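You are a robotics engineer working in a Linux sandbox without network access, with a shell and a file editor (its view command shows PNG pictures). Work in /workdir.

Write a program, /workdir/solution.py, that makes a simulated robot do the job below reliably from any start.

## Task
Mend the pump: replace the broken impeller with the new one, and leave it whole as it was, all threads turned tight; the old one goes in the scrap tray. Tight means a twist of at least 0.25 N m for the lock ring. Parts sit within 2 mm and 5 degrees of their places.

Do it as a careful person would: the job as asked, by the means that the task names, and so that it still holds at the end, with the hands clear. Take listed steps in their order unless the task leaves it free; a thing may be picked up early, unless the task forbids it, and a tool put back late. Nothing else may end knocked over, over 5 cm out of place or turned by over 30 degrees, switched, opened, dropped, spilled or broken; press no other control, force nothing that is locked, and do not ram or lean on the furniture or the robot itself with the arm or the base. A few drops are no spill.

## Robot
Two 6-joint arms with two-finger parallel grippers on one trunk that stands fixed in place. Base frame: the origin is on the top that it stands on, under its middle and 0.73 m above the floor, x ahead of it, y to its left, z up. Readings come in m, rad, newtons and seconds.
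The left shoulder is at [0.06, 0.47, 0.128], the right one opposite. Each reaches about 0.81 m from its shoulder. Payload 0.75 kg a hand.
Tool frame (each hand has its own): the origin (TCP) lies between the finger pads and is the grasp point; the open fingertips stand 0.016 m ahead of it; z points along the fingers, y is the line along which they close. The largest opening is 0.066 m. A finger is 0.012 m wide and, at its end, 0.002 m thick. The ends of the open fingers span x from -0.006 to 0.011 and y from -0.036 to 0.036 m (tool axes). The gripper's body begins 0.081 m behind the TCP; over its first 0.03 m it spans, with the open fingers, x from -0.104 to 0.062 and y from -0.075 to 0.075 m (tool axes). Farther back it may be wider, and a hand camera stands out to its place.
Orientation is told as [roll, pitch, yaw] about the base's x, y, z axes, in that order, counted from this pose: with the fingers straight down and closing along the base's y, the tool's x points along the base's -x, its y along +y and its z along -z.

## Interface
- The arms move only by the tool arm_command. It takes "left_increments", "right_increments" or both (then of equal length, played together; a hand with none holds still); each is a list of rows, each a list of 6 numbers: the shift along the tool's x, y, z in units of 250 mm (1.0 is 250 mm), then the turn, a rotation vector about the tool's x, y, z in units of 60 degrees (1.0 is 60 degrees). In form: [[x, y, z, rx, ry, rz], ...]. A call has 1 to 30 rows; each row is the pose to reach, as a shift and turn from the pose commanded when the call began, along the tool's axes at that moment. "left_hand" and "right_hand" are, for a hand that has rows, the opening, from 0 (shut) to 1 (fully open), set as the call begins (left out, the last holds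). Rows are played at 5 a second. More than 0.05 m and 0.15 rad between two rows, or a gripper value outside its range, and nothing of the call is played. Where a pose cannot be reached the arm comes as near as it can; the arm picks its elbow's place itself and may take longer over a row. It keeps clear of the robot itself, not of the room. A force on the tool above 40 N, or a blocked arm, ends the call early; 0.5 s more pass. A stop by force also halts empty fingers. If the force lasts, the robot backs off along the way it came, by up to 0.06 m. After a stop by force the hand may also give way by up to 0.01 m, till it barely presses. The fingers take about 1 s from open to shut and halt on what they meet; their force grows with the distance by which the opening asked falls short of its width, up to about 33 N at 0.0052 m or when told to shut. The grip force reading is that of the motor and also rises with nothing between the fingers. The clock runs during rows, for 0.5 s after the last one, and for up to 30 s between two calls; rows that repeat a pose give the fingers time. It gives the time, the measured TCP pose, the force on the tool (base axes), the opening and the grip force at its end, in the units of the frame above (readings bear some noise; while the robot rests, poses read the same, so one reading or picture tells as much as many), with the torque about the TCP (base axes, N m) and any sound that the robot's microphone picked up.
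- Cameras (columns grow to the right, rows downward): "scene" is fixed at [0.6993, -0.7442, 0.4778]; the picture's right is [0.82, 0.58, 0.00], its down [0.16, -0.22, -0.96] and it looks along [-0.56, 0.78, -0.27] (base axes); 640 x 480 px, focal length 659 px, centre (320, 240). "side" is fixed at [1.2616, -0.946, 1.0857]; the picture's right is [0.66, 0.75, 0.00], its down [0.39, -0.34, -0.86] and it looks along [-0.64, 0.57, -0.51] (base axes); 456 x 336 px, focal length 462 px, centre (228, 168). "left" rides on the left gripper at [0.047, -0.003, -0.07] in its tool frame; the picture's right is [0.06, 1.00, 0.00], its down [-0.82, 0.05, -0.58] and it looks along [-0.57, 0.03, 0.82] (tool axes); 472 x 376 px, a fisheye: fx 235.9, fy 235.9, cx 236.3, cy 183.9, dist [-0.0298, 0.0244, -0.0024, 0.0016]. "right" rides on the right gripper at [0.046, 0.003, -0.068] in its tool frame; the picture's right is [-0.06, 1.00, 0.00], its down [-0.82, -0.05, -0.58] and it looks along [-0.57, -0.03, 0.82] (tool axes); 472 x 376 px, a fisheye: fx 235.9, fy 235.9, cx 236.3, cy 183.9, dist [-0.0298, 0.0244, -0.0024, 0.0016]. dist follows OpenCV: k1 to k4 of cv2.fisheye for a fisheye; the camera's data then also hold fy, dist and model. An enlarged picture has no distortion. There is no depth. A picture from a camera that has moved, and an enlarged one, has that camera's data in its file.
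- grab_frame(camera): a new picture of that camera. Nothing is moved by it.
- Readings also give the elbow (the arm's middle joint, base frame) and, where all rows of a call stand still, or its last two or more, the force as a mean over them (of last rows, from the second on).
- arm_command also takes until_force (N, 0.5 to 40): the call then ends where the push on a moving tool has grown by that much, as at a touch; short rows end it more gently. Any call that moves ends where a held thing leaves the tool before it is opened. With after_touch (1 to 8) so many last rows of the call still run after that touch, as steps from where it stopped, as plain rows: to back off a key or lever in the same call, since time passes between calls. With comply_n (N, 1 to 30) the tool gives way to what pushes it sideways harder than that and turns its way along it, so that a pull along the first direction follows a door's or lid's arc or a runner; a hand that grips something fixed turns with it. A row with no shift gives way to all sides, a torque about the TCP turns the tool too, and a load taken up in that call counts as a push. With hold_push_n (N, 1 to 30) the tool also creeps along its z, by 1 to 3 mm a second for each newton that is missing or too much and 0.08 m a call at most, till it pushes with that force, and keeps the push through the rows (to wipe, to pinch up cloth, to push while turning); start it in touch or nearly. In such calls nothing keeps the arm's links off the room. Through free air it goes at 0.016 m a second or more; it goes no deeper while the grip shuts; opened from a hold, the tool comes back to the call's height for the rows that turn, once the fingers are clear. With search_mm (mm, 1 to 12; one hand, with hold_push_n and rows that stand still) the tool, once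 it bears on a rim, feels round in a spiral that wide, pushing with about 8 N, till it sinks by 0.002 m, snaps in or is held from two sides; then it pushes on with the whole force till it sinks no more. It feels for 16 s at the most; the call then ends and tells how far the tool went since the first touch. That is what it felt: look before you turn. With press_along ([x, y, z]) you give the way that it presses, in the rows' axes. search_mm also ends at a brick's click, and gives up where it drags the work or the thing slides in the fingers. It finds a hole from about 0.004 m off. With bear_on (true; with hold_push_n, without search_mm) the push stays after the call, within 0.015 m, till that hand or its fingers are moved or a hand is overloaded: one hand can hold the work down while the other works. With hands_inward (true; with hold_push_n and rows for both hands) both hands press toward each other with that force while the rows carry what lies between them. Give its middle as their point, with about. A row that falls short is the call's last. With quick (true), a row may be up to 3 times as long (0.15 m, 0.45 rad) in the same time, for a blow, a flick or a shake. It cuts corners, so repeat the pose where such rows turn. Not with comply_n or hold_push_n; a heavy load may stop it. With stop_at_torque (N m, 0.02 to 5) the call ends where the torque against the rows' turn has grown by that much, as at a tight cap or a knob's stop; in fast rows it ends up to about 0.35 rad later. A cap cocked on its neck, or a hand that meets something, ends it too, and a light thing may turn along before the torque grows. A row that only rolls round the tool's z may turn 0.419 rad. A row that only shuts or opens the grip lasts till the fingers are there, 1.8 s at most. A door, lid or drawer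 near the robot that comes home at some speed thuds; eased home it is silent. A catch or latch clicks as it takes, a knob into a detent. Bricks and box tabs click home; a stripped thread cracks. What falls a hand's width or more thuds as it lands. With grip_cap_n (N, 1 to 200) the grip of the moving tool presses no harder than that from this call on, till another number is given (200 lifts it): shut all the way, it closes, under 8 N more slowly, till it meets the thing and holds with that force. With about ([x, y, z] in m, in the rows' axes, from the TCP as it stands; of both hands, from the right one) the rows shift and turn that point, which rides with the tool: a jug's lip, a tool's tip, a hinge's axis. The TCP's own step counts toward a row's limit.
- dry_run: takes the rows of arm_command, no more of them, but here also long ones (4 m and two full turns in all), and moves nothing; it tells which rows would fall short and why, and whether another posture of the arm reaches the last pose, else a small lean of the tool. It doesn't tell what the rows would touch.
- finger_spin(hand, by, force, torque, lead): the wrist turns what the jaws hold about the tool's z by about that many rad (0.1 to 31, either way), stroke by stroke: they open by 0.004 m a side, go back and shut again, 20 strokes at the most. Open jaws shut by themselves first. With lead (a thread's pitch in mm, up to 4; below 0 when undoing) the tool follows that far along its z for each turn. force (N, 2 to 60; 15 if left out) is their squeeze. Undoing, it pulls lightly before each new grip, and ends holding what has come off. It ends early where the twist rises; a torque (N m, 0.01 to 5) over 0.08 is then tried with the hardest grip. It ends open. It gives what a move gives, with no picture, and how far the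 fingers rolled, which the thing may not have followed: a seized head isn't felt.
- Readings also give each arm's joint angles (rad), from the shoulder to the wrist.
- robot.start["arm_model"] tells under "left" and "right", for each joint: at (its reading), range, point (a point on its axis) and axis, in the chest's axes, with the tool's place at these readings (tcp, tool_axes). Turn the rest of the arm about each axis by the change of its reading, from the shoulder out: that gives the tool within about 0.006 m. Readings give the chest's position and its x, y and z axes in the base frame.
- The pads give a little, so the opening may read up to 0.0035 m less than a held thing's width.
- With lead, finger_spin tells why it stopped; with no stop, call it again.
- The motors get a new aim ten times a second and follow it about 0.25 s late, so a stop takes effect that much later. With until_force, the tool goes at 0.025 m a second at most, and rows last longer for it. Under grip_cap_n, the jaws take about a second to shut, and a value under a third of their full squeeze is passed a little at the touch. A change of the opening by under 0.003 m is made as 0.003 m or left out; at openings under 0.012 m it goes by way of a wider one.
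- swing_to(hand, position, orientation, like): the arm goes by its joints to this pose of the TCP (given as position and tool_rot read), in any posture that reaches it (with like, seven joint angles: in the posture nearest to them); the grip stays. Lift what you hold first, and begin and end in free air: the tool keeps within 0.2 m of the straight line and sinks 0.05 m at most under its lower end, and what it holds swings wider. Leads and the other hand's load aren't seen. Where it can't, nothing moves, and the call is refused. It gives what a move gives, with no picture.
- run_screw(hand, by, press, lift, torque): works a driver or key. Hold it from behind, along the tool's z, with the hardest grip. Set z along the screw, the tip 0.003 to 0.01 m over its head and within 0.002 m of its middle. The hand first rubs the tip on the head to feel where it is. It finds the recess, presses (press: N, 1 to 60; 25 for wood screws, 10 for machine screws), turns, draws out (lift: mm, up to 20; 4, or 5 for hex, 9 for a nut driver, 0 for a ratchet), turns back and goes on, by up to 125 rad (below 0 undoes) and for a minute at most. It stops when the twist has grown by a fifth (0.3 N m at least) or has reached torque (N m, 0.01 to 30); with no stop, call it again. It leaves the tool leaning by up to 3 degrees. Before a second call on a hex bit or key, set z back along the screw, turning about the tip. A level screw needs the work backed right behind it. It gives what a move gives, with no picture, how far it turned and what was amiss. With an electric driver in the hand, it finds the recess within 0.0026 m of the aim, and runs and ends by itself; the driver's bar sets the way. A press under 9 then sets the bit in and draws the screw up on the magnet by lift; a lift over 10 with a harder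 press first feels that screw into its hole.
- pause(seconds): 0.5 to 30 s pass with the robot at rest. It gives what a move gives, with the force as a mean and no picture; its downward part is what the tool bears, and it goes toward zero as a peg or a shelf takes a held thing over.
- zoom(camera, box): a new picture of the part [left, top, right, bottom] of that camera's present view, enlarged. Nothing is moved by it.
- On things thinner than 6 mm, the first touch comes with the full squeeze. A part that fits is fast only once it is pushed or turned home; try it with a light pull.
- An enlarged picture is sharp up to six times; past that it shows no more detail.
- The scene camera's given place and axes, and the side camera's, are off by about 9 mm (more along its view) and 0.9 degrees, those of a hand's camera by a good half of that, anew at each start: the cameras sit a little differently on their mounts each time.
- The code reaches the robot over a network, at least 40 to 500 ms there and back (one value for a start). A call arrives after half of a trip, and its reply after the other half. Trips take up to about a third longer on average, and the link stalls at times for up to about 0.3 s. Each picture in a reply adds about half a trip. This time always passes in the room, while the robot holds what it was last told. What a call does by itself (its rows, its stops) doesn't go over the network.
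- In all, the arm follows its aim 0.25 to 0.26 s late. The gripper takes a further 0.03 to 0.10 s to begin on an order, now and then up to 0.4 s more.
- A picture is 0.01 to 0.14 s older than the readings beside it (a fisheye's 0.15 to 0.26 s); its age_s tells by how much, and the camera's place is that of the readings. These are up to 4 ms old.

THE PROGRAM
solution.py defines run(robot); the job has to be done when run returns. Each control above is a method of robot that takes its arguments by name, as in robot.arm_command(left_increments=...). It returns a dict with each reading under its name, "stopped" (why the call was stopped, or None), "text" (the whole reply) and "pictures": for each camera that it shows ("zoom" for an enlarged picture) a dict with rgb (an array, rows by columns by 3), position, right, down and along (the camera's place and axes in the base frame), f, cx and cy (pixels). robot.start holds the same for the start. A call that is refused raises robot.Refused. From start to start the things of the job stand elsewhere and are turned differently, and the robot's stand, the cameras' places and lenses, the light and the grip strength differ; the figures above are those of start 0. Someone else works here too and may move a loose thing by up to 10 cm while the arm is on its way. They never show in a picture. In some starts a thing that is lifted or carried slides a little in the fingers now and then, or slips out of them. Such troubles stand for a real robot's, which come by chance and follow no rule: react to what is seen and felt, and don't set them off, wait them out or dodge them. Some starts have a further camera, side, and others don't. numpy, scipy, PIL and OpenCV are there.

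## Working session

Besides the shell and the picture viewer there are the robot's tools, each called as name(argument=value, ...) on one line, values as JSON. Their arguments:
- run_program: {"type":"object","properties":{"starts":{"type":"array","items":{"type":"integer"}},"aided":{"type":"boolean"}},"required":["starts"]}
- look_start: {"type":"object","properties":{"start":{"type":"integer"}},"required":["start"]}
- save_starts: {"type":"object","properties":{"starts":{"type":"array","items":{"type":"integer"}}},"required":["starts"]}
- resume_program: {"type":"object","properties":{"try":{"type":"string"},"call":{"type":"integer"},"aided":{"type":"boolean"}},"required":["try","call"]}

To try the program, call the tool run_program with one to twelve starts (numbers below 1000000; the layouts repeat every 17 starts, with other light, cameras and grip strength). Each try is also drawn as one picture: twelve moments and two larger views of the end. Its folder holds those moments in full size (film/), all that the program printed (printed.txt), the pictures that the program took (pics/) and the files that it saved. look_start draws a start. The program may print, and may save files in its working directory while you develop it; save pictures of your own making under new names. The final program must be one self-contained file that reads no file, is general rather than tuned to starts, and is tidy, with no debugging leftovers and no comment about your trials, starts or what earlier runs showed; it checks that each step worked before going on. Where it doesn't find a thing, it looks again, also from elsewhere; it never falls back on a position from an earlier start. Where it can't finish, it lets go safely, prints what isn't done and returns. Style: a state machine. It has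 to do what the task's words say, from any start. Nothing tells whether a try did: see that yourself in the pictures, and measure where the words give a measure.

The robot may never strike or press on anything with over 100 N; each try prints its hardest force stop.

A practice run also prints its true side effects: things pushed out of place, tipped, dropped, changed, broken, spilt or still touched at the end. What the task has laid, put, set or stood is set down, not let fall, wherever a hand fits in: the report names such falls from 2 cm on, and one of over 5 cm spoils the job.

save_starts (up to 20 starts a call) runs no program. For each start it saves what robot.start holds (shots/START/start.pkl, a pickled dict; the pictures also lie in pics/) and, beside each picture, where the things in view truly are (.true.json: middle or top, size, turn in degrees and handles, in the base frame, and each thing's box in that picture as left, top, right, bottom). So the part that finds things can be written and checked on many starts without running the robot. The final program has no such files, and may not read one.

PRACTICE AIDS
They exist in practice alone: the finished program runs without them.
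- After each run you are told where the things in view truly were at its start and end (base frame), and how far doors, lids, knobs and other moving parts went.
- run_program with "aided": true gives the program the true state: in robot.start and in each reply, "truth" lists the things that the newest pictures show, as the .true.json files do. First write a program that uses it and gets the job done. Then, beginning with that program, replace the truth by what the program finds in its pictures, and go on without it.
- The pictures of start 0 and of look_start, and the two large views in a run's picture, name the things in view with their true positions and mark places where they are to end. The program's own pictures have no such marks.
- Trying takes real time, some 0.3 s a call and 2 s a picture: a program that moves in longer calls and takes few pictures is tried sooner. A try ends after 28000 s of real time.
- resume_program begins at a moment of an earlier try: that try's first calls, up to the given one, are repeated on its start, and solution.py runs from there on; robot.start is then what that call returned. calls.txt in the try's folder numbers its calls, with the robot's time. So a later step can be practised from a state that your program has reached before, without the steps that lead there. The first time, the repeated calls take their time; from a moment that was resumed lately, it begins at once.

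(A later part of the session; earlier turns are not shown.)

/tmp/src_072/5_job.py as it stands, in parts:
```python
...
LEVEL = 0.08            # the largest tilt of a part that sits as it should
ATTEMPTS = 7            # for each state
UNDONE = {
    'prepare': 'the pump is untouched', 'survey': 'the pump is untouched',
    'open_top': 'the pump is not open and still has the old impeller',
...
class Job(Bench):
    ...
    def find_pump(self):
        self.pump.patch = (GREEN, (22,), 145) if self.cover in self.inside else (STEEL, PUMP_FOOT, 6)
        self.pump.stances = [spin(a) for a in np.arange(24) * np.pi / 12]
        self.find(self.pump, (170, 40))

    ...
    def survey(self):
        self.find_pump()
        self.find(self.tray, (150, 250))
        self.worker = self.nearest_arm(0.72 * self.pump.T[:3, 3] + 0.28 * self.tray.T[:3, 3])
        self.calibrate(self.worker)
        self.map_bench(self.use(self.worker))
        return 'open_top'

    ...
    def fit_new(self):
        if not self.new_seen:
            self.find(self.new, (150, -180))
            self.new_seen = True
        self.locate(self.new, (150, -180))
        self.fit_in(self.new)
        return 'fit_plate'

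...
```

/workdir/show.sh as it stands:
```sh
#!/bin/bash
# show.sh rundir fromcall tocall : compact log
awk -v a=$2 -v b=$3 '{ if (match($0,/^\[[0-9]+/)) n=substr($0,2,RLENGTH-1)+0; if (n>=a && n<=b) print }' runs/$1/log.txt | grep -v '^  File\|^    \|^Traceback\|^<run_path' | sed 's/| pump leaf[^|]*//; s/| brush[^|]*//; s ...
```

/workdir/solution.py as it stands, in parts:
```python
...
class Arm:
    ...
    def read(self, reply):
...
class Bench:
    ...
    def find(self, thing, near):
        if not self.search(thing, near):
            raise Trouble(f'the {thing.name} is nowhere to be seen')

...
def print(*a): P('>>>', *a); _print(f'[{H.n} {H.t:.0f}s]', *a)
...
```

run_program(starts=[205,30,326,313,416,411,335,309,27,435], aided=true)

```text
start 205: the program ran to its end; ended at 844 s after 395 calls; force stops 0; side effects: none; picture: runs/076_start205/film.png
truly, at the start (base frame, m): new impeller middle [0.213, -0.203, 0.041], turned -171.0 degrees; pump cover middle [0.185, 0.0, 0.105], turned 90.0 degrees; slip ring middle [0.185, 0.0, 0.09], turned 90.0 degrees; lock ring middle [0.185, 0.0, 0.082], turned 90.0 degrees; inlet strainer middle [0.185, 0.0, 0.133], turned 90.0 degrees; scrap tray top [0.175, 0.294, 0.004], turned 90.0 degrees; scrap tray middle [0.175, 0.294, 0.018], turned 90.0 degrees; pump body middle [0.185, 0.0, 0.038], turned 90.0 degrees
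truly, at the end (base frame, m): new impeller middle [0.185, 0.0, 0.056], turned -172.0 degrees; wear plate middle [0.185, 0.0, 0.08], turned 89.0 degrees; sealing ring middle [0.185, 0.0, 0.081], turned 89.0 degrees; pump cover middle [0.185, -0.001, 0.105], turned 88.0 degrees; slip ring middle [0.186, -0.001, 0.09], turned 88.0 degrees; lock ring middle [0.185, 0.0, 0.082], turned 78.0 degrees; inlet strainer middle [0.185, -0.001, 0.133], turned 88.0 degrees; broken impeller middle [0.174, 0.296, 0.036], turned 87.0 degrees; scrap tray top [0.175, 0.294, 0.004], turned 90.0 degrees; scrap tray middle [0.175, 0.294, 0.018], turned 90.0 degrees; pump parts board middle [0.078, -0.234, 0.019], turned 92.0 degrees
[395 843s] The pump is mended.
[395 843s] end cpu 96

start 30: the program ran to its end; ended at 911 s after 402 calls; force stops 0; side effects: none; picture: runs/076_start30/film.png
truly, at the start (base frame, m): new impeller middle [0.123, -0.18, 0.041], turned -160.0 degrees; pump cover middle [0.135, 0.05, 0.105], turned 90.0 degrees; lock ring middle [0.135, 0.05, 0.082], turned 90.0 degrees; inlet strainer middle [0.135, 0.05, 0.133], turned 90.0 degrees; scrap tray top [0.047, 0.278, 0.004], turned 89.0 degrees; scrap tray middle [0.047, 0.278, 0.018], turned 89.0 degrees
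truly, at the end (base frame, m): new impeller middle [0.135, 0.049, 0.056], turned -160.0 degrees; wear plate middle [0.135, 0.05, 0.08], turned 88.0 degrees; sealing ring middle [0.135, 0.049, 0.081], turned 89.0 degrees; pump cover middle [0.135, 0.05, 0.105], turned 89.0 degrees; slip ring middle [0.136, 0.05, 0.09], turned 88.0 degrees; lock ring middle [0.135, 0.05, 0.082], turned 78.0 degrees; inlet strainer middle [0.135, 0.05, 0.133], turned 89.0 degrees; broken impeller middle [0.05, 0.31, 0.036], turned 90.0 degrees; scrap tray top [0.047, 0.278, 0.004], turned 89.0 degrees; scrap tray middle [0.047, 0.278, 0.018], turned 89.0 degrees; pump parts board middle [0.043, -0.2, 0.019], turned 89.0 degrees
[402 910s] The pump is mended.
[402 910s] end cpu 87

start 326: the program ran to its end; ended at 843 s after 421 calls; force stops 0; side effects: none; picture: runs/076_start326/film.png
truly, at the start (base frame, m): new impeller middle [0.111, -0.175, 0.041], turned -3.0 degrees; pump cover middle [0.135, 0.0, 0.105], turned 90.0 degrees; slip ring middle [0.135, 0.0, 0.09], turned 90.0 degrees; lock ring middle [0.135, 0.0, 0.082], turned 90.0 degrees; inlet strainer middle [0.135, 0.0, 0.133], turned 90.0 degrees; scrap tray top [0.032, 0.176, 0.004], turned 86.0 degrees; pump body middle [0.135, 0.0, 0.038], turned 90.0 degrees; pump parts board middle [0.082, -0.232, 0.019], turned 92.0 degrees; scrap tray middle [0.032, 0.176, 0.018], turned 86.0 degrees
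truly, at the end (base frame, m): new impeller middle [0.135, -0.001, 0.056], turned -4.0 degrees; wear plate middle [0.135, 0.0, 0.08], turned 86.0 degrees; sealing ring middle [0.134, 0.0, 0.081], turned 87.0 degrees; pump cover middle [0.134, -0.001, 0.105], turned 87.0 degrees; slip ring middle [0.134, 0.0, 0.09], turned 84.0 degrees; lock ring middle [0.135, 0.0, 0.082], turned 81.0 degrees; inlet strainer middle [0.134, -0.001, 0.133], turned 87.0 degrees; broken impeller middle [0.033, 0.182, 0.036], turned 90.0 degrees; scrap tray top [0.032, 0.176, 0.004], turned 86.0 degrees; pump parts board middle [0.082, -0.232, 0.019], turned 92.0 degrees; scrap tray middle [0.032, 0.176, 0.018], turned 86.0 degrees
[139 272s] remove_plate: the wear plate slipped out of the fingers
[421 843s] The pump is mended.
[421 843s] end cpu 96

start 313: the program ran to its end; ended at 853 s after 395 calls; force stops 0; side effects: none; picture: runs/076_start313/film.png
truly, at the start (base frame, m): new impeller middle [0.167, -0.229, 0.041], turned -178.0 degrees; pump cover middle [0.185, 0.05, 0.105], turned 90.0 degrees; slip ring middle [0.185, 0.05, 0.09], turned 90.0 degrees; lock ring middle [0.185, 0.05, 0.082], turned 90.0 degrees; inlet strainer middle [0.185, 0.05, 0.133], turned 90.0 degrees; scrap tray top [0.071, 0.242, 0.004], turned 76.0 degrees; pump body middle [0.185, 0.05, 0.038], turned 90.0 degrees; scrap tray middle [0.071, 0.242, 0.018], turned 76.0 degrees
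truly, at the end (base frame, m): new impeller middle [0.184, 0.05, 0.056], turned -179.0 degrees; wear plate middle [0.185, 0.05, 0.08], turned 90.0 degrees; sealing ring middle [0.184, 0.05, 0.081], turned 90.0 degrees; pump cover middle [0.185, 0.05, 0.105], turned 88.0 degrees; slip ring middle [0.185, 0.05, 0.09], turned 87.0 degrees; lock ring middle [0.185, 0.05, 0.082], turned 78.0 degrees; inlet strainer middle [0.185, 0.05, 0.133], turned 88.0 degrees; broken impeller middle [0.07, 0.243, 0.036], turned 90.0 degrees; scrap tray top [0.071, 0.242, 0.004], turned 76.0 degrees; scrap tray middle [0.071, 0.242, 0.018], turned 76.0 degrees; pump parts board middle [0.076, -0.223, 0.019], turned 95.0 degrees; pump body middle [0.185, 0.05, 0.038], turned 90.0 degrees
[395 852s] The pump is mended.
[395 852s] end cpu 88

start 416: the program ran to its end; ended at 869 s after 435 calls; force stops 0; side effects: none; picture: runs/076_start416/film.png
truly, at the start (base frame, m): new impeller middle [0.274, -0.194, 0.018], turned 88.0 degrees; pump cover middle [0.185, 0.05, 0.105], turned 90.0 degrees; slip ring middle [0.185, 0.05, 0.09], turned 90.0 degrees; lock ring middle [0.185, 0.05, 0.082], turned 90.0 degrees; inlet strainer middle [0.185, 0.05, 0.133], turned 90.0 degrees; scrap tray top [0.158, 0.288, 0.004], turned 112.0 degrees; scrap tray middle [0.158, 0.288, 0.018], turned 112.0 degrees; pump body middle [0.185, 0.05, 0.038], turned 90.0 degrees
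truly, at the end (base frame, m): new impeller middle [0.185, 0.049, 0.056], turned 175.0 degrees; wear plate middle [0.185, 0.049, 0.08], turned 84.0 degrees; sealing ring middle [0.185, 0.049, 0.081], turned 85.0 degrees; pump cover middle [0.185, 0.049, 0.105], turned 86.0 degrees; slip ring middle [0.185, 0.049, 0.09], turned 83.0 degrees; lock ring middle [0.185, 0.049, 0.082], turned 61.0 degrees; inlet strainer middle [0.185, 0.049, 0.133], turned 86.0 degrees; broken impeller middle [0.159, 0.291, 0.036], turned 91.0 degrees; scrap tray top [0.158, 0.288, 0.004], turned 112.0 degrees; scrap tray middle [0.158, 0.288, 0.018], turned 112.0 degrees; pump parts board middle [0.071, -0.214, 0.019], turned 84.0 degrees; pump body middle [0.185, 0.049, 0.038], turned 90.0 degrees
[262 514s] fit_plate: the wear plate slipped out of the fingers
[435 869s] The pump is mended.
[435 869s] end cpu 100

start 411: the program ran to its end; ended at 743 s after 387 calls; force stops 0; side effects: none; picture: runs/076_start411/film.png
truly, at the start (base frame, m): new impeller middle [0.111, -0.175, 0.041], turned -3.0 degrees; pump cover middle [0.135, 0.0, 0.105], turned 90.0 degrees; slip ring middle [0.135, 0.0, 0.09], turned 90.0 degrees; lock ring middle [0.135, 0.0, 0.082], turned 90.0 degrees; inlet strainer middle [0.135, 0.0, 0.133], turned 90.0 degrees; scrap tray top [0.032, 0.176, 0.004], turned 86.0 degrees; pump body middle [0.135, 0.0, 0.038], turned 90.0 degrees; pump parts board middle [0.082, -0.232, 0.019], turned 92.0 degrees; scrap tray middle [0.032, 0.176, 0.018], turned 86.0 degrees
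truly, at the end (base frame, m): new impeller middle [0.134, 0.0, 0.056], turned -4.0 degrees; wear plate middle [0.135, 0.001, 0.08], turned 86.0 degrees; sealing ring middle [0.134, 0.0, 0.081], turned 85.0 degrees; pump cover middle [0.134, 0.001, 0.105], turned 88.0 degrees; slip ring middle [0.134, 0.001, 0.09], turned 88.0 degrees; lock ring middle [0.135, 0.0, 0.082], turned 78.0 degrees; inlet strainer middle [0.134, 0.001, 0.133], turned 88.0 degrees; broken impeller middle [0.033, 0.184, 0.036], turned 91.0 degrees; scrap tray top [0.032, 0.176, 0.004], turned 86.0 degrees; pump parts board middle [0.082, -0.232, 0.019], turned 92.0 degrees; scrap tray middle [0.032, 0.176, 0.018], turned 86.0 degrees
[387 743s] The pump is mended.
[387 743s] end cpu 90

start 335: the program ran to its end; ended at 897 s after 404 calls; force stops 0; side effects: none; picture: runs/076_start335/film.png
truly, at the start (base frame, m): new impeller middle [0.106, -0.208, 0.041], turned -41.0 degrees; pump cover middle [0.135, 0.0, 0.105], turned 90.0 degrees; slip ring middle [0.135, 0.0, 0.09], turned 90.0 degrees; lock ring middle [0.135, 0.0, 0.082], turned 90.0 degrees; inlet strainer middle [0.135, 0.0, 0.133], turned 90.0 degrees; scrap tray top [0.09, 0.206, 0.004], turned 72.0 degrees; pump body middle [0.135, 0.0, 0.038], turned 90.0 degrees; pump parts board middle [0.084, -0.224, 0.019], turned 91.0 degrees; scrap tray middle [0.09, 0.206, 0.018], turned 72.0 degrees
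truly, at the end (base frame, m): new impeller middle [0.135, 0.0, 0.056], turned -48.0 degrees; wear plate middle [0.135, 0.0, 0.08], turned 111.0 degrees; sealing ring middle [0.135, 0.0, 0.081], turned 113.0 degrees; pump cover middle [0.135, -0.001, 0.105], turned 89.0 degrees; slip ring middle [0.135, -0.001, 0.09], turned 75.0 degrees; lock ring middle [0.135, 0.0, 0.082], turned 81.0 degrees; inlet strainer middle [0.135, -0.001, 0.133], turned 89.0 degrees; broken impeller middle [0.093, 0.21, 0.036], turned 98.0 degrees; scrap tray top [0.09, 0.206, 0.004], turned 72.0 degrees; scrap tray middle [0.09, 0.206, 0.018], turned 72.0 degrees; pump parts board middle [0.084, -0.224, 0.019], turned 91.0 degrees
[404 897s] The pump is mended.
[404 897s] end cpu 84

start 309: the program ran to its end; ended at 842 s after 408 calls; force stops 0; side effects: none; picture: runs/076_start309/film.png
truly, at the start (base frame, m): new impeller middle [0.111, -0.175, 0.041], turned -3.0 degrees; pump cover middle [0.135, 0.0, 0.105], turned 90.0 degrees; slip ring middle [0.135, 0.0, 0.09], turned 90.0 degrees; lock ring middle [0.135, 0.0, 0.082], turned 90.0 degrees; inlet strainer middle [0.135, 0.0, 0.133], turned 90.0 degrees; scrap tray top [0.032, 0.176, 0.004], turned 86.0 degrees; pump body middle [0.135, 0.0, 0.038], turned 90.0 degrees; scrap tray middle [0.032, 0.176, 0.018], turned 86.0 degrees; pump parts board middle [0.083, -0.232, 0.019], turned 92.0 degrees
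truly, at the end (base frame, m): new impeller middle [0.135, 0.0, 0.056], turned -6.0 degrees; wear plate middle [0.135, 0.0, 0.08], turned 87.0 degrees; sealing ring middle [0.135, 0.001, 0.081], turned 81.0 degrees; pump cover middle [0.135, 0.001, 0.105], turned 80.0 degrees; slip ring middle [0.135, 0.001, 0.09], turned 64.0 degrees; lock ring middle [0.135, 0.0, 0.082], turned 49.0 degrees; inlet strainer middle [0.135, 0.001, 0.133], turned 80.0 degrees; broken impeller middle [0.033, 0.183, 0.036], turned 92.0 degrees; scrap tray top [0.032, 0.176, 0.004], turned 86.0 degrees; pump parts board middle [0.083, -0.232, 0.019], turned 92.0 degrees; scrap tray middle [0.032, 0.176, 0.018], turned 86.0 degrees
[408 842s] The pump is mended.
[408 842s] end cpu 89

start 27: the program ran to its end; ended at 750 s after 397 calls; force stops 0; side effects: none; picture: runs/076_start27/film.png
truly, at the start (base frame, m): new impeller middle [0.162, -0.207, 0.041], turned 111.0 degrees; pump cover middle [0.185, 0.0, 0.105], turned 90.0 degrees; slip ring middle [0.185, 0.0, 0.09], turned 90.0 degrees; lock ring middle [0.185, 0.0, 0.082], turned 90.0 degrees; inlet strainer middle [0.185, 0.0, 0.133], turned 90.0 degrees; scrap tray top [0.148, 0.263, 0.004], turned 79.0 degrees; pump body middle [0.185, 0.0, 0.038], turned 90.0 degrees; scrap tray middle [0.148, 0.263, 0.018], turned 79.0 degrees; pump parts board middle [0.107, -0.233, 0.019], turned 91.0 degrees
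truly, at the end (base frame, m): new impeller middle [0.185, 0.0, 0.056], turned 111.0 degrees; wear plate middle [0.185, 0.0, 0.08], turned 86.0 degrees; sealing ring middle [0.185, 0.0, 0.081], turned 82.0 degrees; pump cover middle [0.185, 0.0, 0.105], turned 82.0 degrees; slip ring middle [0.185, 0.0, 0.09], turned 71.0 degrees; lock ring middle [0.185, 0.0, 0.082], turned 82.0 degrees; inlet strainer middle [0.185, 0.0, 0.133], turned 82.0 degrees; broken impeller middle [0.144, 0.267, 0.036], turned 94.0 degrees; scrap tray top [0.148, 0.263, 0.004], turned 79.0 degrees; scrap tray middle [0.148, 0.263, 0.018], turned 79.0 degrees; pump parts board middle [0.107, -0.233, 0.019], turned 91.0 degrees
[397 750s] The pump is mended.
[397 750s] end cpu 88

start 435: the program ran to its end; ended at 892 s after 413 calls; force stops 0; side effects: none; picture: runs/076_start435/film.png
truly, at the start (base frame, m): new impeller middle [0.162, -0.207, 0.041], turned 111.0 degrees; pump cover middle [0.185, 0.0, 0.105], turned 90.0 degrees; slip ring middle [0.185, 0.0, 0.09], turned 90.0 degrees; lock ring middle [0.185, 0.0, 0.082], turned 90.0 degrees; inlet strainer middle [0.185, 0.0, 0.133], turned 90.0 degrees; scrap tray top [0.148, 0.263, 0.004], turned 79.0 degrees; pump body middle [0.185, 0.0, 0.038], turned 90.0 degrees; scrap tray middle [0.148, 0.263, 0.018], turned 79.0 degrees; pump parts board middle [0.107, -0.233, 0.019], turned 91.0 degrees
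truly, at the end (base frame, m): new impeller middle [0.185, 0.0, 0.056], turned 111.0 degrees; pump cover middle [0.185, 0.001, 0.105], turned 86.0 degrees; slip ring middle [0.185, 0.001, 0.09], turned 79.0 degrees; lock ring middle [0.185, 0.0, 0.082], turned 78.0 degrees; inlet strainer middle [0.185, 0.001, 0.133], turned 86.0 degrees; broken impeller middle [0.149, 0.266, 0.036], turned 91.0 degrees; scrap tray top [0.148, 0.263, 0.004], turned 79.0 degrees; scrap tray middle [0.148, 0.263, 0.018], turned 79.0 degrees; pump parts board middle [0.107, -0.233, 0.019], turned 91.0 degrees
[282 596s] fit_top: the cover slipped out of the fingers
[413 891s] The pump is mended.
[413 891s] end cpu 85
```

```bash
cd /workdir && for d in runs/076_start*; do echo "${d##*start}: strokes $(awk '/===== tighten/{p=1} p&&/stroke end/{n++} END{print n}' $d/log.txt) $(grep '  tight ' $d/log.txt | sed 's/.*tight/tight/' | cut -c1-10 | tr '\n' ' ') $(grep 'TEXT' $d/log.txt | sed 's/.*TEXT//' | cut -c1-50 | tr '\n' ';')"; done; ./show.sh 076_start435 274 300 170 | grep -v "see_pump\|colour\|see_inside" | head -20
```

```text
205: strokes 5 tight 0.53  
27: strokes 5 tight 0.58  
30: strokes 5 tight 0.52  
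309: strokes 5 tight 0.51  
313: strokes 5 tight 0.56  
326: strokes 5 tight 0.55  
335: strokes 5 tight 0.54  
411: strokes 5 tight 0.50  
416: strokes 5 tight 0.51  
435: strokes 5 tight 0.51  
[274 581s] settled [0.1 0.2 1.4]
[276 584s] see cover 0.74 d [-0.1 0. 0.2 0. 0.1 -0. ] [ 92.3 115.6 0.3] t0.4 y74
[277 586s] settled [ 0.4 0.2 -0.5]
[279 590s] closed cover w 42.8 hold [-1. -0. -1.5]
[281 594s] see_load cover 0.79 d [ 0.1 0.2 0. -0.7 -1. -0. ] [ 93. 115.4 38.4] t1.2 y74
[281 594s] leg [ 92.9 114.2 99.9] t179.6 y-75 -> [ 92.9 114.2 195.9] t179.6 y-75
[282 596s] STOP stopped in row 1 (left hand): the held thing left the tool; the commanded pose is now the measured one
[282 596s] >>> fit_top: the cover slipped out of the fingers
[282 596s] Traceback (most recent call last):

[284 602s] ===== fit_top cpu 60
[288 614s] inspected cover False
[290 622s] patches (85, 140, 89) [(94, 118, 0), (-94, 134, 0)]
[292 626s] patches (85, 140, 89) [(94, 116, 0), (-92, 136, 0)]
[293 626s] identify cover 0.64 d [0.3 0.4 0.2 0.2 0.4 0.1] [ 94. 117.5 -0.1] t0.4 y0
[293 626s] plan cover ('left', (54.5), '[ 95.2 114.3 62.8] t179.6 y-75', '[200.6 9.4 148. ] t179.9 y-75')
[296 632s] see cover 0.69 d [ 0.1 -0.1 0.4 -0. 0.1 0. ] [ 94. 117.3 0.2] t0.5 y0
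[298 636s] see cover 0.68 d [-0.3 -0.2 0.2 -0. 0. 0. ] [ 93.7 117.1 0.5] t0.5 y0
[299 638s] settled [-1.3 -0. -0.2]
```

```bash
cd /workdir && ./build.sh final && sed -n 60,390p src/1_vision.py; python3 - <<'E'
import ast,re
s=open('/workdir/solution.py').read(); t=ast.parse(s)
names=[n.name for n in ast.walk(t) if isinstance(n,(ast.FunctionDef,ast.ClassDef))]
for n in t.body:
    if isinstance(n,ast.Assign):
        names+=[x.id for tg in n.targets for x in ast.walk(tg) if isinstance(x,ast.Name)]
print('unused:',[n for n in names if len(re.findall(r'\b'+n+r'\b',s))<2])
E
```

```text
1724 lib.py

def heading(T):
    """The yaw of a pose, told by its y axis."""
    return np.arctan2(-T[0, 1], T[1, 1])


def tilt(T):
    return np.arccos(np.clip(T[2, 2], -1, 1))


def wrap(angle):
    return (angle + np.pi) % (2 * np.pi) - np.pi


DOWN = pitch(np.pi)


# ---------------------------------------------------------------- solids

class Tube:
    """A cylinder or tube round the z axis of its frame. One that is not `traced` only hides and colours."""

    def __init__(self, colour, radius, low, high, bore=0.0, T=np.eye(4), traced=True):
        self.colour, self.radius, self.low, self.high, self.bore = colour, radius, low, high, bore
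        self.T, self.traced = T, traced

    def hit(self, eye, rays):
        best = np.full(len(rays), np.inf)
        with np.errstate(all='ignore'):
            for z in (self.low, self.high):
                t = (z - eye[2]) / rays[:, 2]
                r = np.hypot(eye[0] + t * rays[:, 0], eye[1] + t * rays[:, 1])
                best = np.where((t > 0) & (r <= self.radius) & (r >= self.bore) & (t < best), t, best)
            a, b = (rays[:, :2] ** 2).sum(1), rays[:, :2] @ eye[:2]
            for r, sign in ((self.radius, -1), (self.bore, 1)):
                if r > 0:
                    t = (-b + sign * np.sqrt(b * b - a * (eye[:2] @ eye[:2] - r * r))) / a
                    z = eye[2] + t * rays[:, 2]
                    best = np.where((t > 0) & (z >= self.low) & (z <= self.high) & (t < best), t, best)
        return best

    def edges(self, eye):
        a = (np.arange(56) + 0.5) * 2 * np.pi / 56
        radial = np.c_[np.cos(a), np.sin(a), 0 * a]
        points = [radial * r + [0, 0, z] for r in (self.radius, self.bore) if r > 0 for z in (self.low, self.high)]
        ways = [np.cross([0, 0, 1], radial)] * len(points)
        if self.high - self.low > 5:
            half = np.arccos(self.radius / max(np.hypot(eye[0], eye[1]), self.radius))
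            z = self.low + (np.arange(8) + 0.5) / 8 * (self.high - self.low)
            for b in np.arctan2(eye[1], eye[0]) + np.array([-half, half]):
                points.append(np.c_[0 * z + self.radius * np.cos(b), 0 * z + self.radius * np.sin(b), z])
                ways.append(np.tile([0.0, 0.0, 1.0], (len(z), 1)))
        return np.concatenate(points), np.concatenate(ways)


class Block:
    """A convex solid between two faces with the same number of corners."""

    def __init__(self, colour, low, high, traced=True, spacing=4.0):
        self.colour, self.T, self.traced = colour, np.eye(4), traced
        low, high = np.array(low, float), np.array(high, float)
        self.planes = np.unique(ConvexHull(np.r_[low, high]).equations.round(6), axis=0)
        points, ways = [], []
        for a, b in [*zip(low, np.roll(low, 1, 0)), *zip(high, np.roll(high, 1, 0)), *zip(low, high)]:
            n = int(np.clip(np.linalg.norm(b - a) / spacing, 1, 24))
            points.append(a + ((np.arange(n) + 0.5) / n)[:, None] * (b - a))
            ways.append(np.tile(unit(b - a), (n, 1)))
        self.points, self.ways = np.concatenate(points), np.concatenate(ways)

    def hit(self, eye, rays):
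        slope = rays @ self.planes[:, :3].T
        slope = np.where(np.abs(slope) < 1e-9, 1e-9, slope)
        t = -(self.planes[:, :3] @ eye + self.planes[:, 3]) / slope
        near, far = np.where(slope < 0, t, -np.inf).max(1), np.where(slope > 0, t, np.inf).min(1)
        return np.where((near <= far) & (near > 0), near, np.inf)

    def edges(self, eye):
        return self.points, self.ways


def box(colour, x, y, z, **options):
    face = [(x[0], y[0]), (x[1], y[0]), (x[1], y[1]), (x[0], y[1])]
    return Block(colour, [(*p, z[0]) for p in face], [(*p, z[1]) for p in face], **options)


def moved(solids, T):
    copies = [copy.copy(solid) for solid in solids]
    for solid in copies:
        solid.T = T @ solid.T
    return copies


def raised(solids, z):
    return moved(solids, shift(z=z))


# ---------------------------------------------------------------- pictures

BENCH, STEEL = (112, 127, 108), (140, 131, 122)
NARROW_SEARCH, WIDE_SEARCH = (8, 5, 3, 2), (12, 8, 5, 3, 2)     # pixels, in the rounds of a fit
CELL = 2.0
GRID = np.stack(np.meshgrid(np.arange(-100, 480, CELL), np.arange(-500, 500, CELL), indexing='ij'), -1)


def tone(rgb):
    """Brightness and two colour differences on a log scale, so that shade mostly shifts the first."""
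    g = np.log(np.asarray(rgb, np.float32) + 18)
    return np.stack([0.6 * g.mean(-1), 1.3 * (g[..., 0] - g[..., 1]), g[..., 2] - g[..., :2].mean(-1)], -1)


def camera_pose(picture):
    axes = np.array([picture['right'], picture['down'], picture['along']], float).T
    return pose(Rotation.from_matrix(axes).as_rotvec(), np.array(picture['position']) * 1000)


def fisheye(picture, points):
    """The pixels of points that are given in the frame of a fisheye camera."""
    angle = np.arccos(np.clip(unit(points)[..., 2:], -1, 1))
    bent = angle * (1 + sum(k * angle ** (2 * n + 2) for n, k in enumerate(picture['dist'])))
    return unit(points[..., :2]) * bent * [picture['f'], picture['fy']] + [picture['cx'] - 0.5, picture['cy'] - 0.5]


def hue(rgb):
    """Brightness, greenness and warmth. Warmth counts little, since it changes between light and shade."""
    return tone(rgb) @ np.array([[1, 0, 0], [0, 0.84, 0.55], [0, 0.22, -0.34]], np.float32).T


class Wide:
    """A fisheye picture, to find things by their colour."""

    def __init__(self, picture, T, hand):
        self.picture, self.T, self.hand = picture, T, hand
        self.hue = hue(cv2.GaussianBlur(picture['rgb'].astype(np.float32), (0, 0), 1.0))
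        for leeway in (0.1, 0.06):      # the bench sets the white balance
            tint = self.hue - hue(BENCH)
            tint = tint[(np.linalg.norm(tint[..., 1:], axis=-1) < leeway) & (tint[..., 0] > -0.4)]
            if len(tint) > 2000:
                self.hue[..., 1:] -= np.median(tint[:, 1:], 0)

    def from_above(self, colour, leeway, height):
        """For each cell of the grid at this height: 1 where it shows the colour, -1 for another, 0 out of sight."""
        difference = self.hue - hue(colour)
        alike = (np.linalg.norm(difference[..., 1:], axis=-1) < leeway) & (difference[..., 0] > -0.8)
        points, eye = np.dstack([GRID, np.full(GRID.shape[:2], height)]), self.T[:3, 3]
        uv, rays = fisheye(self.picture, apply(inv(self.T), points)).astype(np.float32), unit(points - eye)
        seen = (rays[..., 2] < -0.5) & np.isinf(cast(self.hand, eye, rays.reshape(-1, 3))[0]).reshape(rays.shape[:2])
        return cv2.remap(2 * alike.astype(np.float32) - 1, uv[..., 0], uv[..., 1], cv2.INTER_LINEAR) * seen

    def bare_bench(self):
        return self.from_above(BENCH, 0.085, 0) > 0

    def patches(self, colour, size, height, least):
        """The poses of the patches of this colour, best first. With one size they are round spots of that radius;
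        with two, oblongs of that half length and half width that stand amid the bench."""
        def mean(image, mask):
            return cv2.filter2D(image, -1, (mask / mask.sum()).astype(np.float32), borderType=cv2.BORDER_CONSTANT)

        alike = self.from_above(colour, max(0.09, 0.42 * np.linalg.norm((hue(colour) - hue(STEEL))[1:])), height)
        span = np.arange(-60, 61) * CELL
        around = np.stack(np.meshgrid(span, span, indexing='ij'), -1)
        if len(size) == 1:
            yaws, reach, alike = [0.0], np.linalg.norm(around, axis=-1) / size[0], np.maximum(alike, 0)
            scores = [mean(alike, reach < 1) - 2 * mean(alike, np.abs(reach - 2) < 0.4)]
        else:
            yaws, bench = np.arange(24) * np.pi / 24, self.from_above(BENCH, 0.09, height)
            outside = [(np.abs(around @ spin(yaw)[:2, :2]) - size).max(-1) for yaw in yaws]
            scores = [(1 + mean(alike, out < 0)) * (1 + mean(bench, np.abs(out - 9) < 6)) / 4 - 0.25 for out in outside]
        score = cv2.GaussianBlur(np.max(scores, 0), (0, 0), 1.5)
        peaks = np.argwhere((score == cv2.dilate(score, np.ones((size[0], size[0])))) & (score > least))
        return [shift(*GRID[i, j]) @ spin(yaws[np.argmax([s[i, j] for s in scores])])
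                for i, j in sorted(peaks, key=lambda peak: -score[tuple(peak)])]


class View:
    """An enlarged picture, to measure things by their outlines."""

    def __init__(self, picture, T):
        self.T, self.f, self.centre = T, float(picture['f']), np.array([picture['cx'], picture['cy']]) - 0.5
        self.size = np.array(picture['rgb'].shape[1::-1])
        self.rgb = cv2.GaussianBlur(picture['rgb'].astype(np.float32), (0, 0), 0.9)
        self.tone = tone(self.rgb)

    def project(self, points):
        V = apply(inv(self.T), points)
        return self.centre + self.f * V[..., :2] / np.maximum(V[..., 2:], 1e-3)

    def rays(self, uv):
        V = np.concatenate([(uv - self.centre) / self.f, np.ones(uv.shape[:-1] + (1,))], -1)
        return unit(V) @ self.T[:3, :3].T


def sample(image, uv):
    at = np.asarray(uv, np.float32)
    return cv2.remap(image, at[..., 0], at[..., 1], cv2.INTER_LINEAR, borderMode=cv2.BORDER_REPLICATE)


def cast(solids, eye, rays):
    """The distance and tone of the first solid on each ray; the bench's tone where there is none."""
    depth, colour = np.full(len(rays), np.inf), np.tile(np.array(BENCH, float), (len(rays), 1))
    for solid in solids:
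        W = inv(solid.T)
        t = solid.hit(apply(W, eye), rays @ W[:3, :3].T)
        colour[t < depth] = solid.colour
        depth = np.minimum(depth, t)
    return depth, tone(colour)


def outline(view, solids, T, others):
    """The points of a model at which the picture should change colour, with the normal and the change there."""
    eye, placed = view.T[:3, 3], moved(solids, T)
    edges = [(s.T, *s.edges(apply(inv(s.T), eye))) for s in placed if s.traced]
    points = np.concatenate([apply(S, p) for S, p, _ in edges])
    ways = np.concatenate([w @ S[:3, :3].T for S, _, w in edges])
    uv = view.project(points)
    normal = unit(view.project(points + 0.1 * ways) - uv)[:, ::-1] * [-1, 1]
    keep = np.flatnonzero(((uv > 3) & (uv < view.size - 4)).all(1) & ((points - eye) @ view.T[:3, 2] > 10))
    keep = keep[np.unique(np.c_[uv[keep] // 4, normal[keep].round()], axis=0, return_index=True)[1]]
    points, uv, normal = points[keep], uv[keep], normal[keep]
    depth, tones = cast(placed + others, eye, view.rays(np.concatenate([uv + k * normal for k in (0.2, -0.2, 2, -2)])))
    depth, tones = depth.reshape(4, len(uv)), tones.reshape(4, len(uv), 3)
    change, distance = tones[0] - tones[1], np.linalg.norm(points - eye, axis=1)
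    visible = (depth[:2].min(0) > distance - 3.5) & (np.abs(depth[:2] - distance).min(0) < 5)
    clear = (np.linalg.norm(change, axis=1) > 0.12) & (np.abs(tones[2:] - tones[:2]).sum((0, 2)) < 0.01)
    return points[visible & clear], normal[visible & clear], unit(change[visible & clear])


def edge_strength(view, uv, normal, change):
    step = sample(view.tone, uv + 1.3 * normal[:, None]) - sample(view.tone, uv - 1.3 * normal[:, None])
    along = (step * change[:, None]).sum(-1)
    return np.maximum(along, 0) * np.clip(along / (np.linalg.norm(step, axis=-1) + 1e-6), 0, 1)


def find_edges(view, uv, normal, change, reach):
    """For each point, the offset along its normal of the best edge of the expected kind, and its quality."""
    offsets = np.arange(-reach - 1, reach + 1.1, 0.5)
    strength = edge_strength(view, uv[:, None] + offsets[:, None] * normal[:, None], normal, change)
    peaks = strength[:, 1:-1] * (strength[:, 1:-1] >= strength[:, :-2]) * (strength[:, 1:-1] > strength[:, 2:])
    k = np.argmax(peaks / (peaks + 0.15) * np.exp(-0.5 * (offsets[1:-1] / (reach + 1)) ** 2), 1)
    best, fine = peaks[np.arange(len(uv)), k], np.arange(-2, 2.1, 0.5)
    at = uv[:, None] + (offsets[k + 1, None] + fine)[..., None] * normal[:, None]
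    step = sample(view.rgb, at + normal[:, None]) - sample(view.rgb, at - normal[:, None])
    weight = (step * unit(step[:, 4])[:, None]).sum(-1)
    weight = np.maximum(weight - 0.6 * weight.max(1, keepdims=True), 0) + 1e-9
    return offsets[k + 1] + weight @ fine / weight.sum(1), best ** 2 / (best ** 2 + 0.04 ** 2)


def slide(view, solids, T, others, reach):
    """The pose moved across the picture, by up to `reach` mm, to where its outline fits best, and a score."""
    points, normal, change = outline(view, solids, T, others)
    if len(points) < 10:
        return T, 0.0
    few = np.linspace(0, len(points) - 1, min(len(points), 160)).astype(int)
    middle, eye = points.mean(0), view.T[:3, 3]
    distance = np.linalg.norm(middle - eye)
    n = int(np.clip(reach * view.f / distance / 2, 2, 40))
    steps = np.stack(np.meshgrid(*[2.0 * np.arange(-n, n + 1)] * 2), -1).reshape(-1, 2)
    strength = edge_strength(view, view.project(points[few])[:, None] + steps, normal[few], change[few])
    score = cv2.GaussianBlur((strength / (strength + 0.06)).mean(0).reshape(2 * n + 1, -1), (0, 0), 0.8)
    way = view.rays(view.project(middle) + steps[np.argmax(score)])
    return shift(*(eye + way * distance - middle)) @ T, float(score.max())


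def likeliest(view, solids, guesses, others, reach, count=4):
    """The few poses that fit best after sliding."""
    slid = sorted((slide(view, solids, T, others, reach) for T in guesses), key=lambda guess: -guess[1])
    return [T for T, _ in slid[:count]]


def best_fit(fits):
    return max(fits, key=lambda pose_and_share: pose_and_share[1])


def has_colour(view, solids, T, others):
    """Tells whether the picture shows a model's own colours where it lies, rather than those of what is behind it.
    The picture as a whole sets the white balance."""
    uv = np.stack(np.meshgrid(*[np.arange(2.0, n, 5) for n in view.size]), -1).reshape(-1, 2)
    own, behind = (cast(scene, view.T[:3, 3], view.rays(uv))[1][:, 1:] for scene in (moved(solids, T) + others, others))
    telling = np.linalg.norm(own - behind, axis=1) > 0.25
    shown = sample(view.tone, uv[None])[0, :, 1:]
    nearness = ((shown - np.median(shown - own, 0) - (own + behind) / 2) * (own - behind)).sum(1)[telling]
    return len(nearness) < 30 or (nearness > 0).mean() > 0.4


def fit(view, solids, T, others, prior, spread, frame, reaches):
    """Moves a model till its outline lies on the picture's edges. It may plausibly lie `spread` (three lengths and
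    three angles, along and about the axes of `frame`) from the prior pose. Gives the pose and the share found."""
    stiffness, share = 1 / np.array(spread, float) ** 2, 0.0
    for reach in reaches:
        points, normal, change = outline(view, solids, T, others)
        if len(points) < 10:
            return T, 0.0
        uv, own = view.project(points), apply(inv(T), points)
        offset, quality = find_edges(view, uv, normal, change, reach)
        seen = uv + offset[:, None] * normal
        for scale in np.array([0.6, 0.4, 0.3, 0.3]) * reach:
            points = apply(T, own)
            V = apply(inv(view.T), points)
            miss = ((seen - view.project(points)) * normal).sum(1)
            pull = np.c_[normal, -(normal * V[:, :2]).sum(1) / V[:, 2]] * (view.f / V[:, 2:])
            pull = pull @ view.T[:3, :3].T @ frame[:3, :3]
            J = np.c_[pull, np.cross(apply(inv(frame), points), pull)]
            weight = 0.3 * quality / (1 + (miss / scale) ** 2) ** 2
            strayed = twist(inv(frame) @ T @ inv(prior) @ frame)
            x = np.linalg.solve(np.diag(stiffness) + J.T @ (weight[:, None] * J),
                                J.T @ (weight * miss) - stiffness * strayed)
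            T = frame @ pose(x[3:], x[:3]) @ inv(frame) @ T
        share = float((quality * (np.abs(miss) < 1.3)).mean())
    return T, share


def measure(view, solids, prior, others, spread, frame, enough=0.8, tries=4):
    """Like fit, started from the prior pose and then, till the share is enough, from others near it."""
    best = fit(view, solids, prior, others, prior, spread, frame, NARROW_SEARCH)
    rng = np.random.default_rng(0)
    for k in range(tries):
        if best[1] > enough:
            break
        x = rng.normal(size=6) * spread * (0.7 if k else 0)
        guess = frame @ pose(x[3:], x[:3]) @ inv(frame) @ prior
        guess = slide(view, solids, guess, others, 2.5 * max(spread[:3]))[0]
        best = best_fit([best, fit(view, solids, guess, others, prior, spread, frame, WIDE_SEARCH)])
    return best


def measure_leaning(view, solids, prior, others, frame):
    """Like fit, for a camera that may look some degrees off: started from several leans about a frame's origin."""
    leans = (frame @ pose((a, b, 0)) @ inv(frame) @ prior for a in (0, -0.09, 0.09) for b in (0, -0.09, 0.09))
    return best_fit(fit(view, solids, T, others, prior, (15, 15, 8, 0.08, 0.08, 0.2), frame, WIDE_SEARCH)
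                    for T in likeliest(view, solids, leans, others, 35, 3))
unused: []
```

```bash
cd /workdir && python3 - <<'E'
p='src/5_job.py'; s=open(p).read()
s=s.replace("self.find(self.pump, (170, 40))","self.find(self.pump, AHEAD)").replace("(150, 250))","TO_THE_LEFT)").replace("(150, -180))","TO_THE_RIGHT)")
s=s.replace("ATTEMPTS = 7            # for each state\n","ATTEMPTS = 7            # for each state\nAHEAD, TO_THE_LEFT, TO_THE_RIGHT = (170, 40), (150, 250), (150, -180)       # where a search of the bench begins\n")
open(p,'w').write(s)
E
./build.sh final && diff /tmp/solution_072.py solution.py; awk 'length>120' solution.py | wc -l; cp solution.py /tmp/solution_077.py; cp -r src /tmp/src_077
```

```text
1725 lib.py
1288a1289
> AHEAD, TO_THE_LEFT, TO_THE_RIGHT = (170, 40), (150, 250), (150, -180)       # where a search of the bench begins
1362c1363
<         self.find(self.pump, (170, 40))
---
>         self.find(self.pump, AHEAD)
1624c1625
<         self.find(self.tray, (150, 250))
---
>         self.find(self.tray, TO_THE_LEFT)
1642c1643
<             self.find(self.tray, (150, 250))
---
>             self.find(self.tray, TO_THE_LEFT)
1655c1656
<             self.find(self.new, (150, -180))
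---
>             self.find(self.new, TO_THE_RIGHT)
1657c1658
<         self.locate(self.new, (150, -180))
---
>         self.locate(self.new, TO_THE_RIGHT)
0
```

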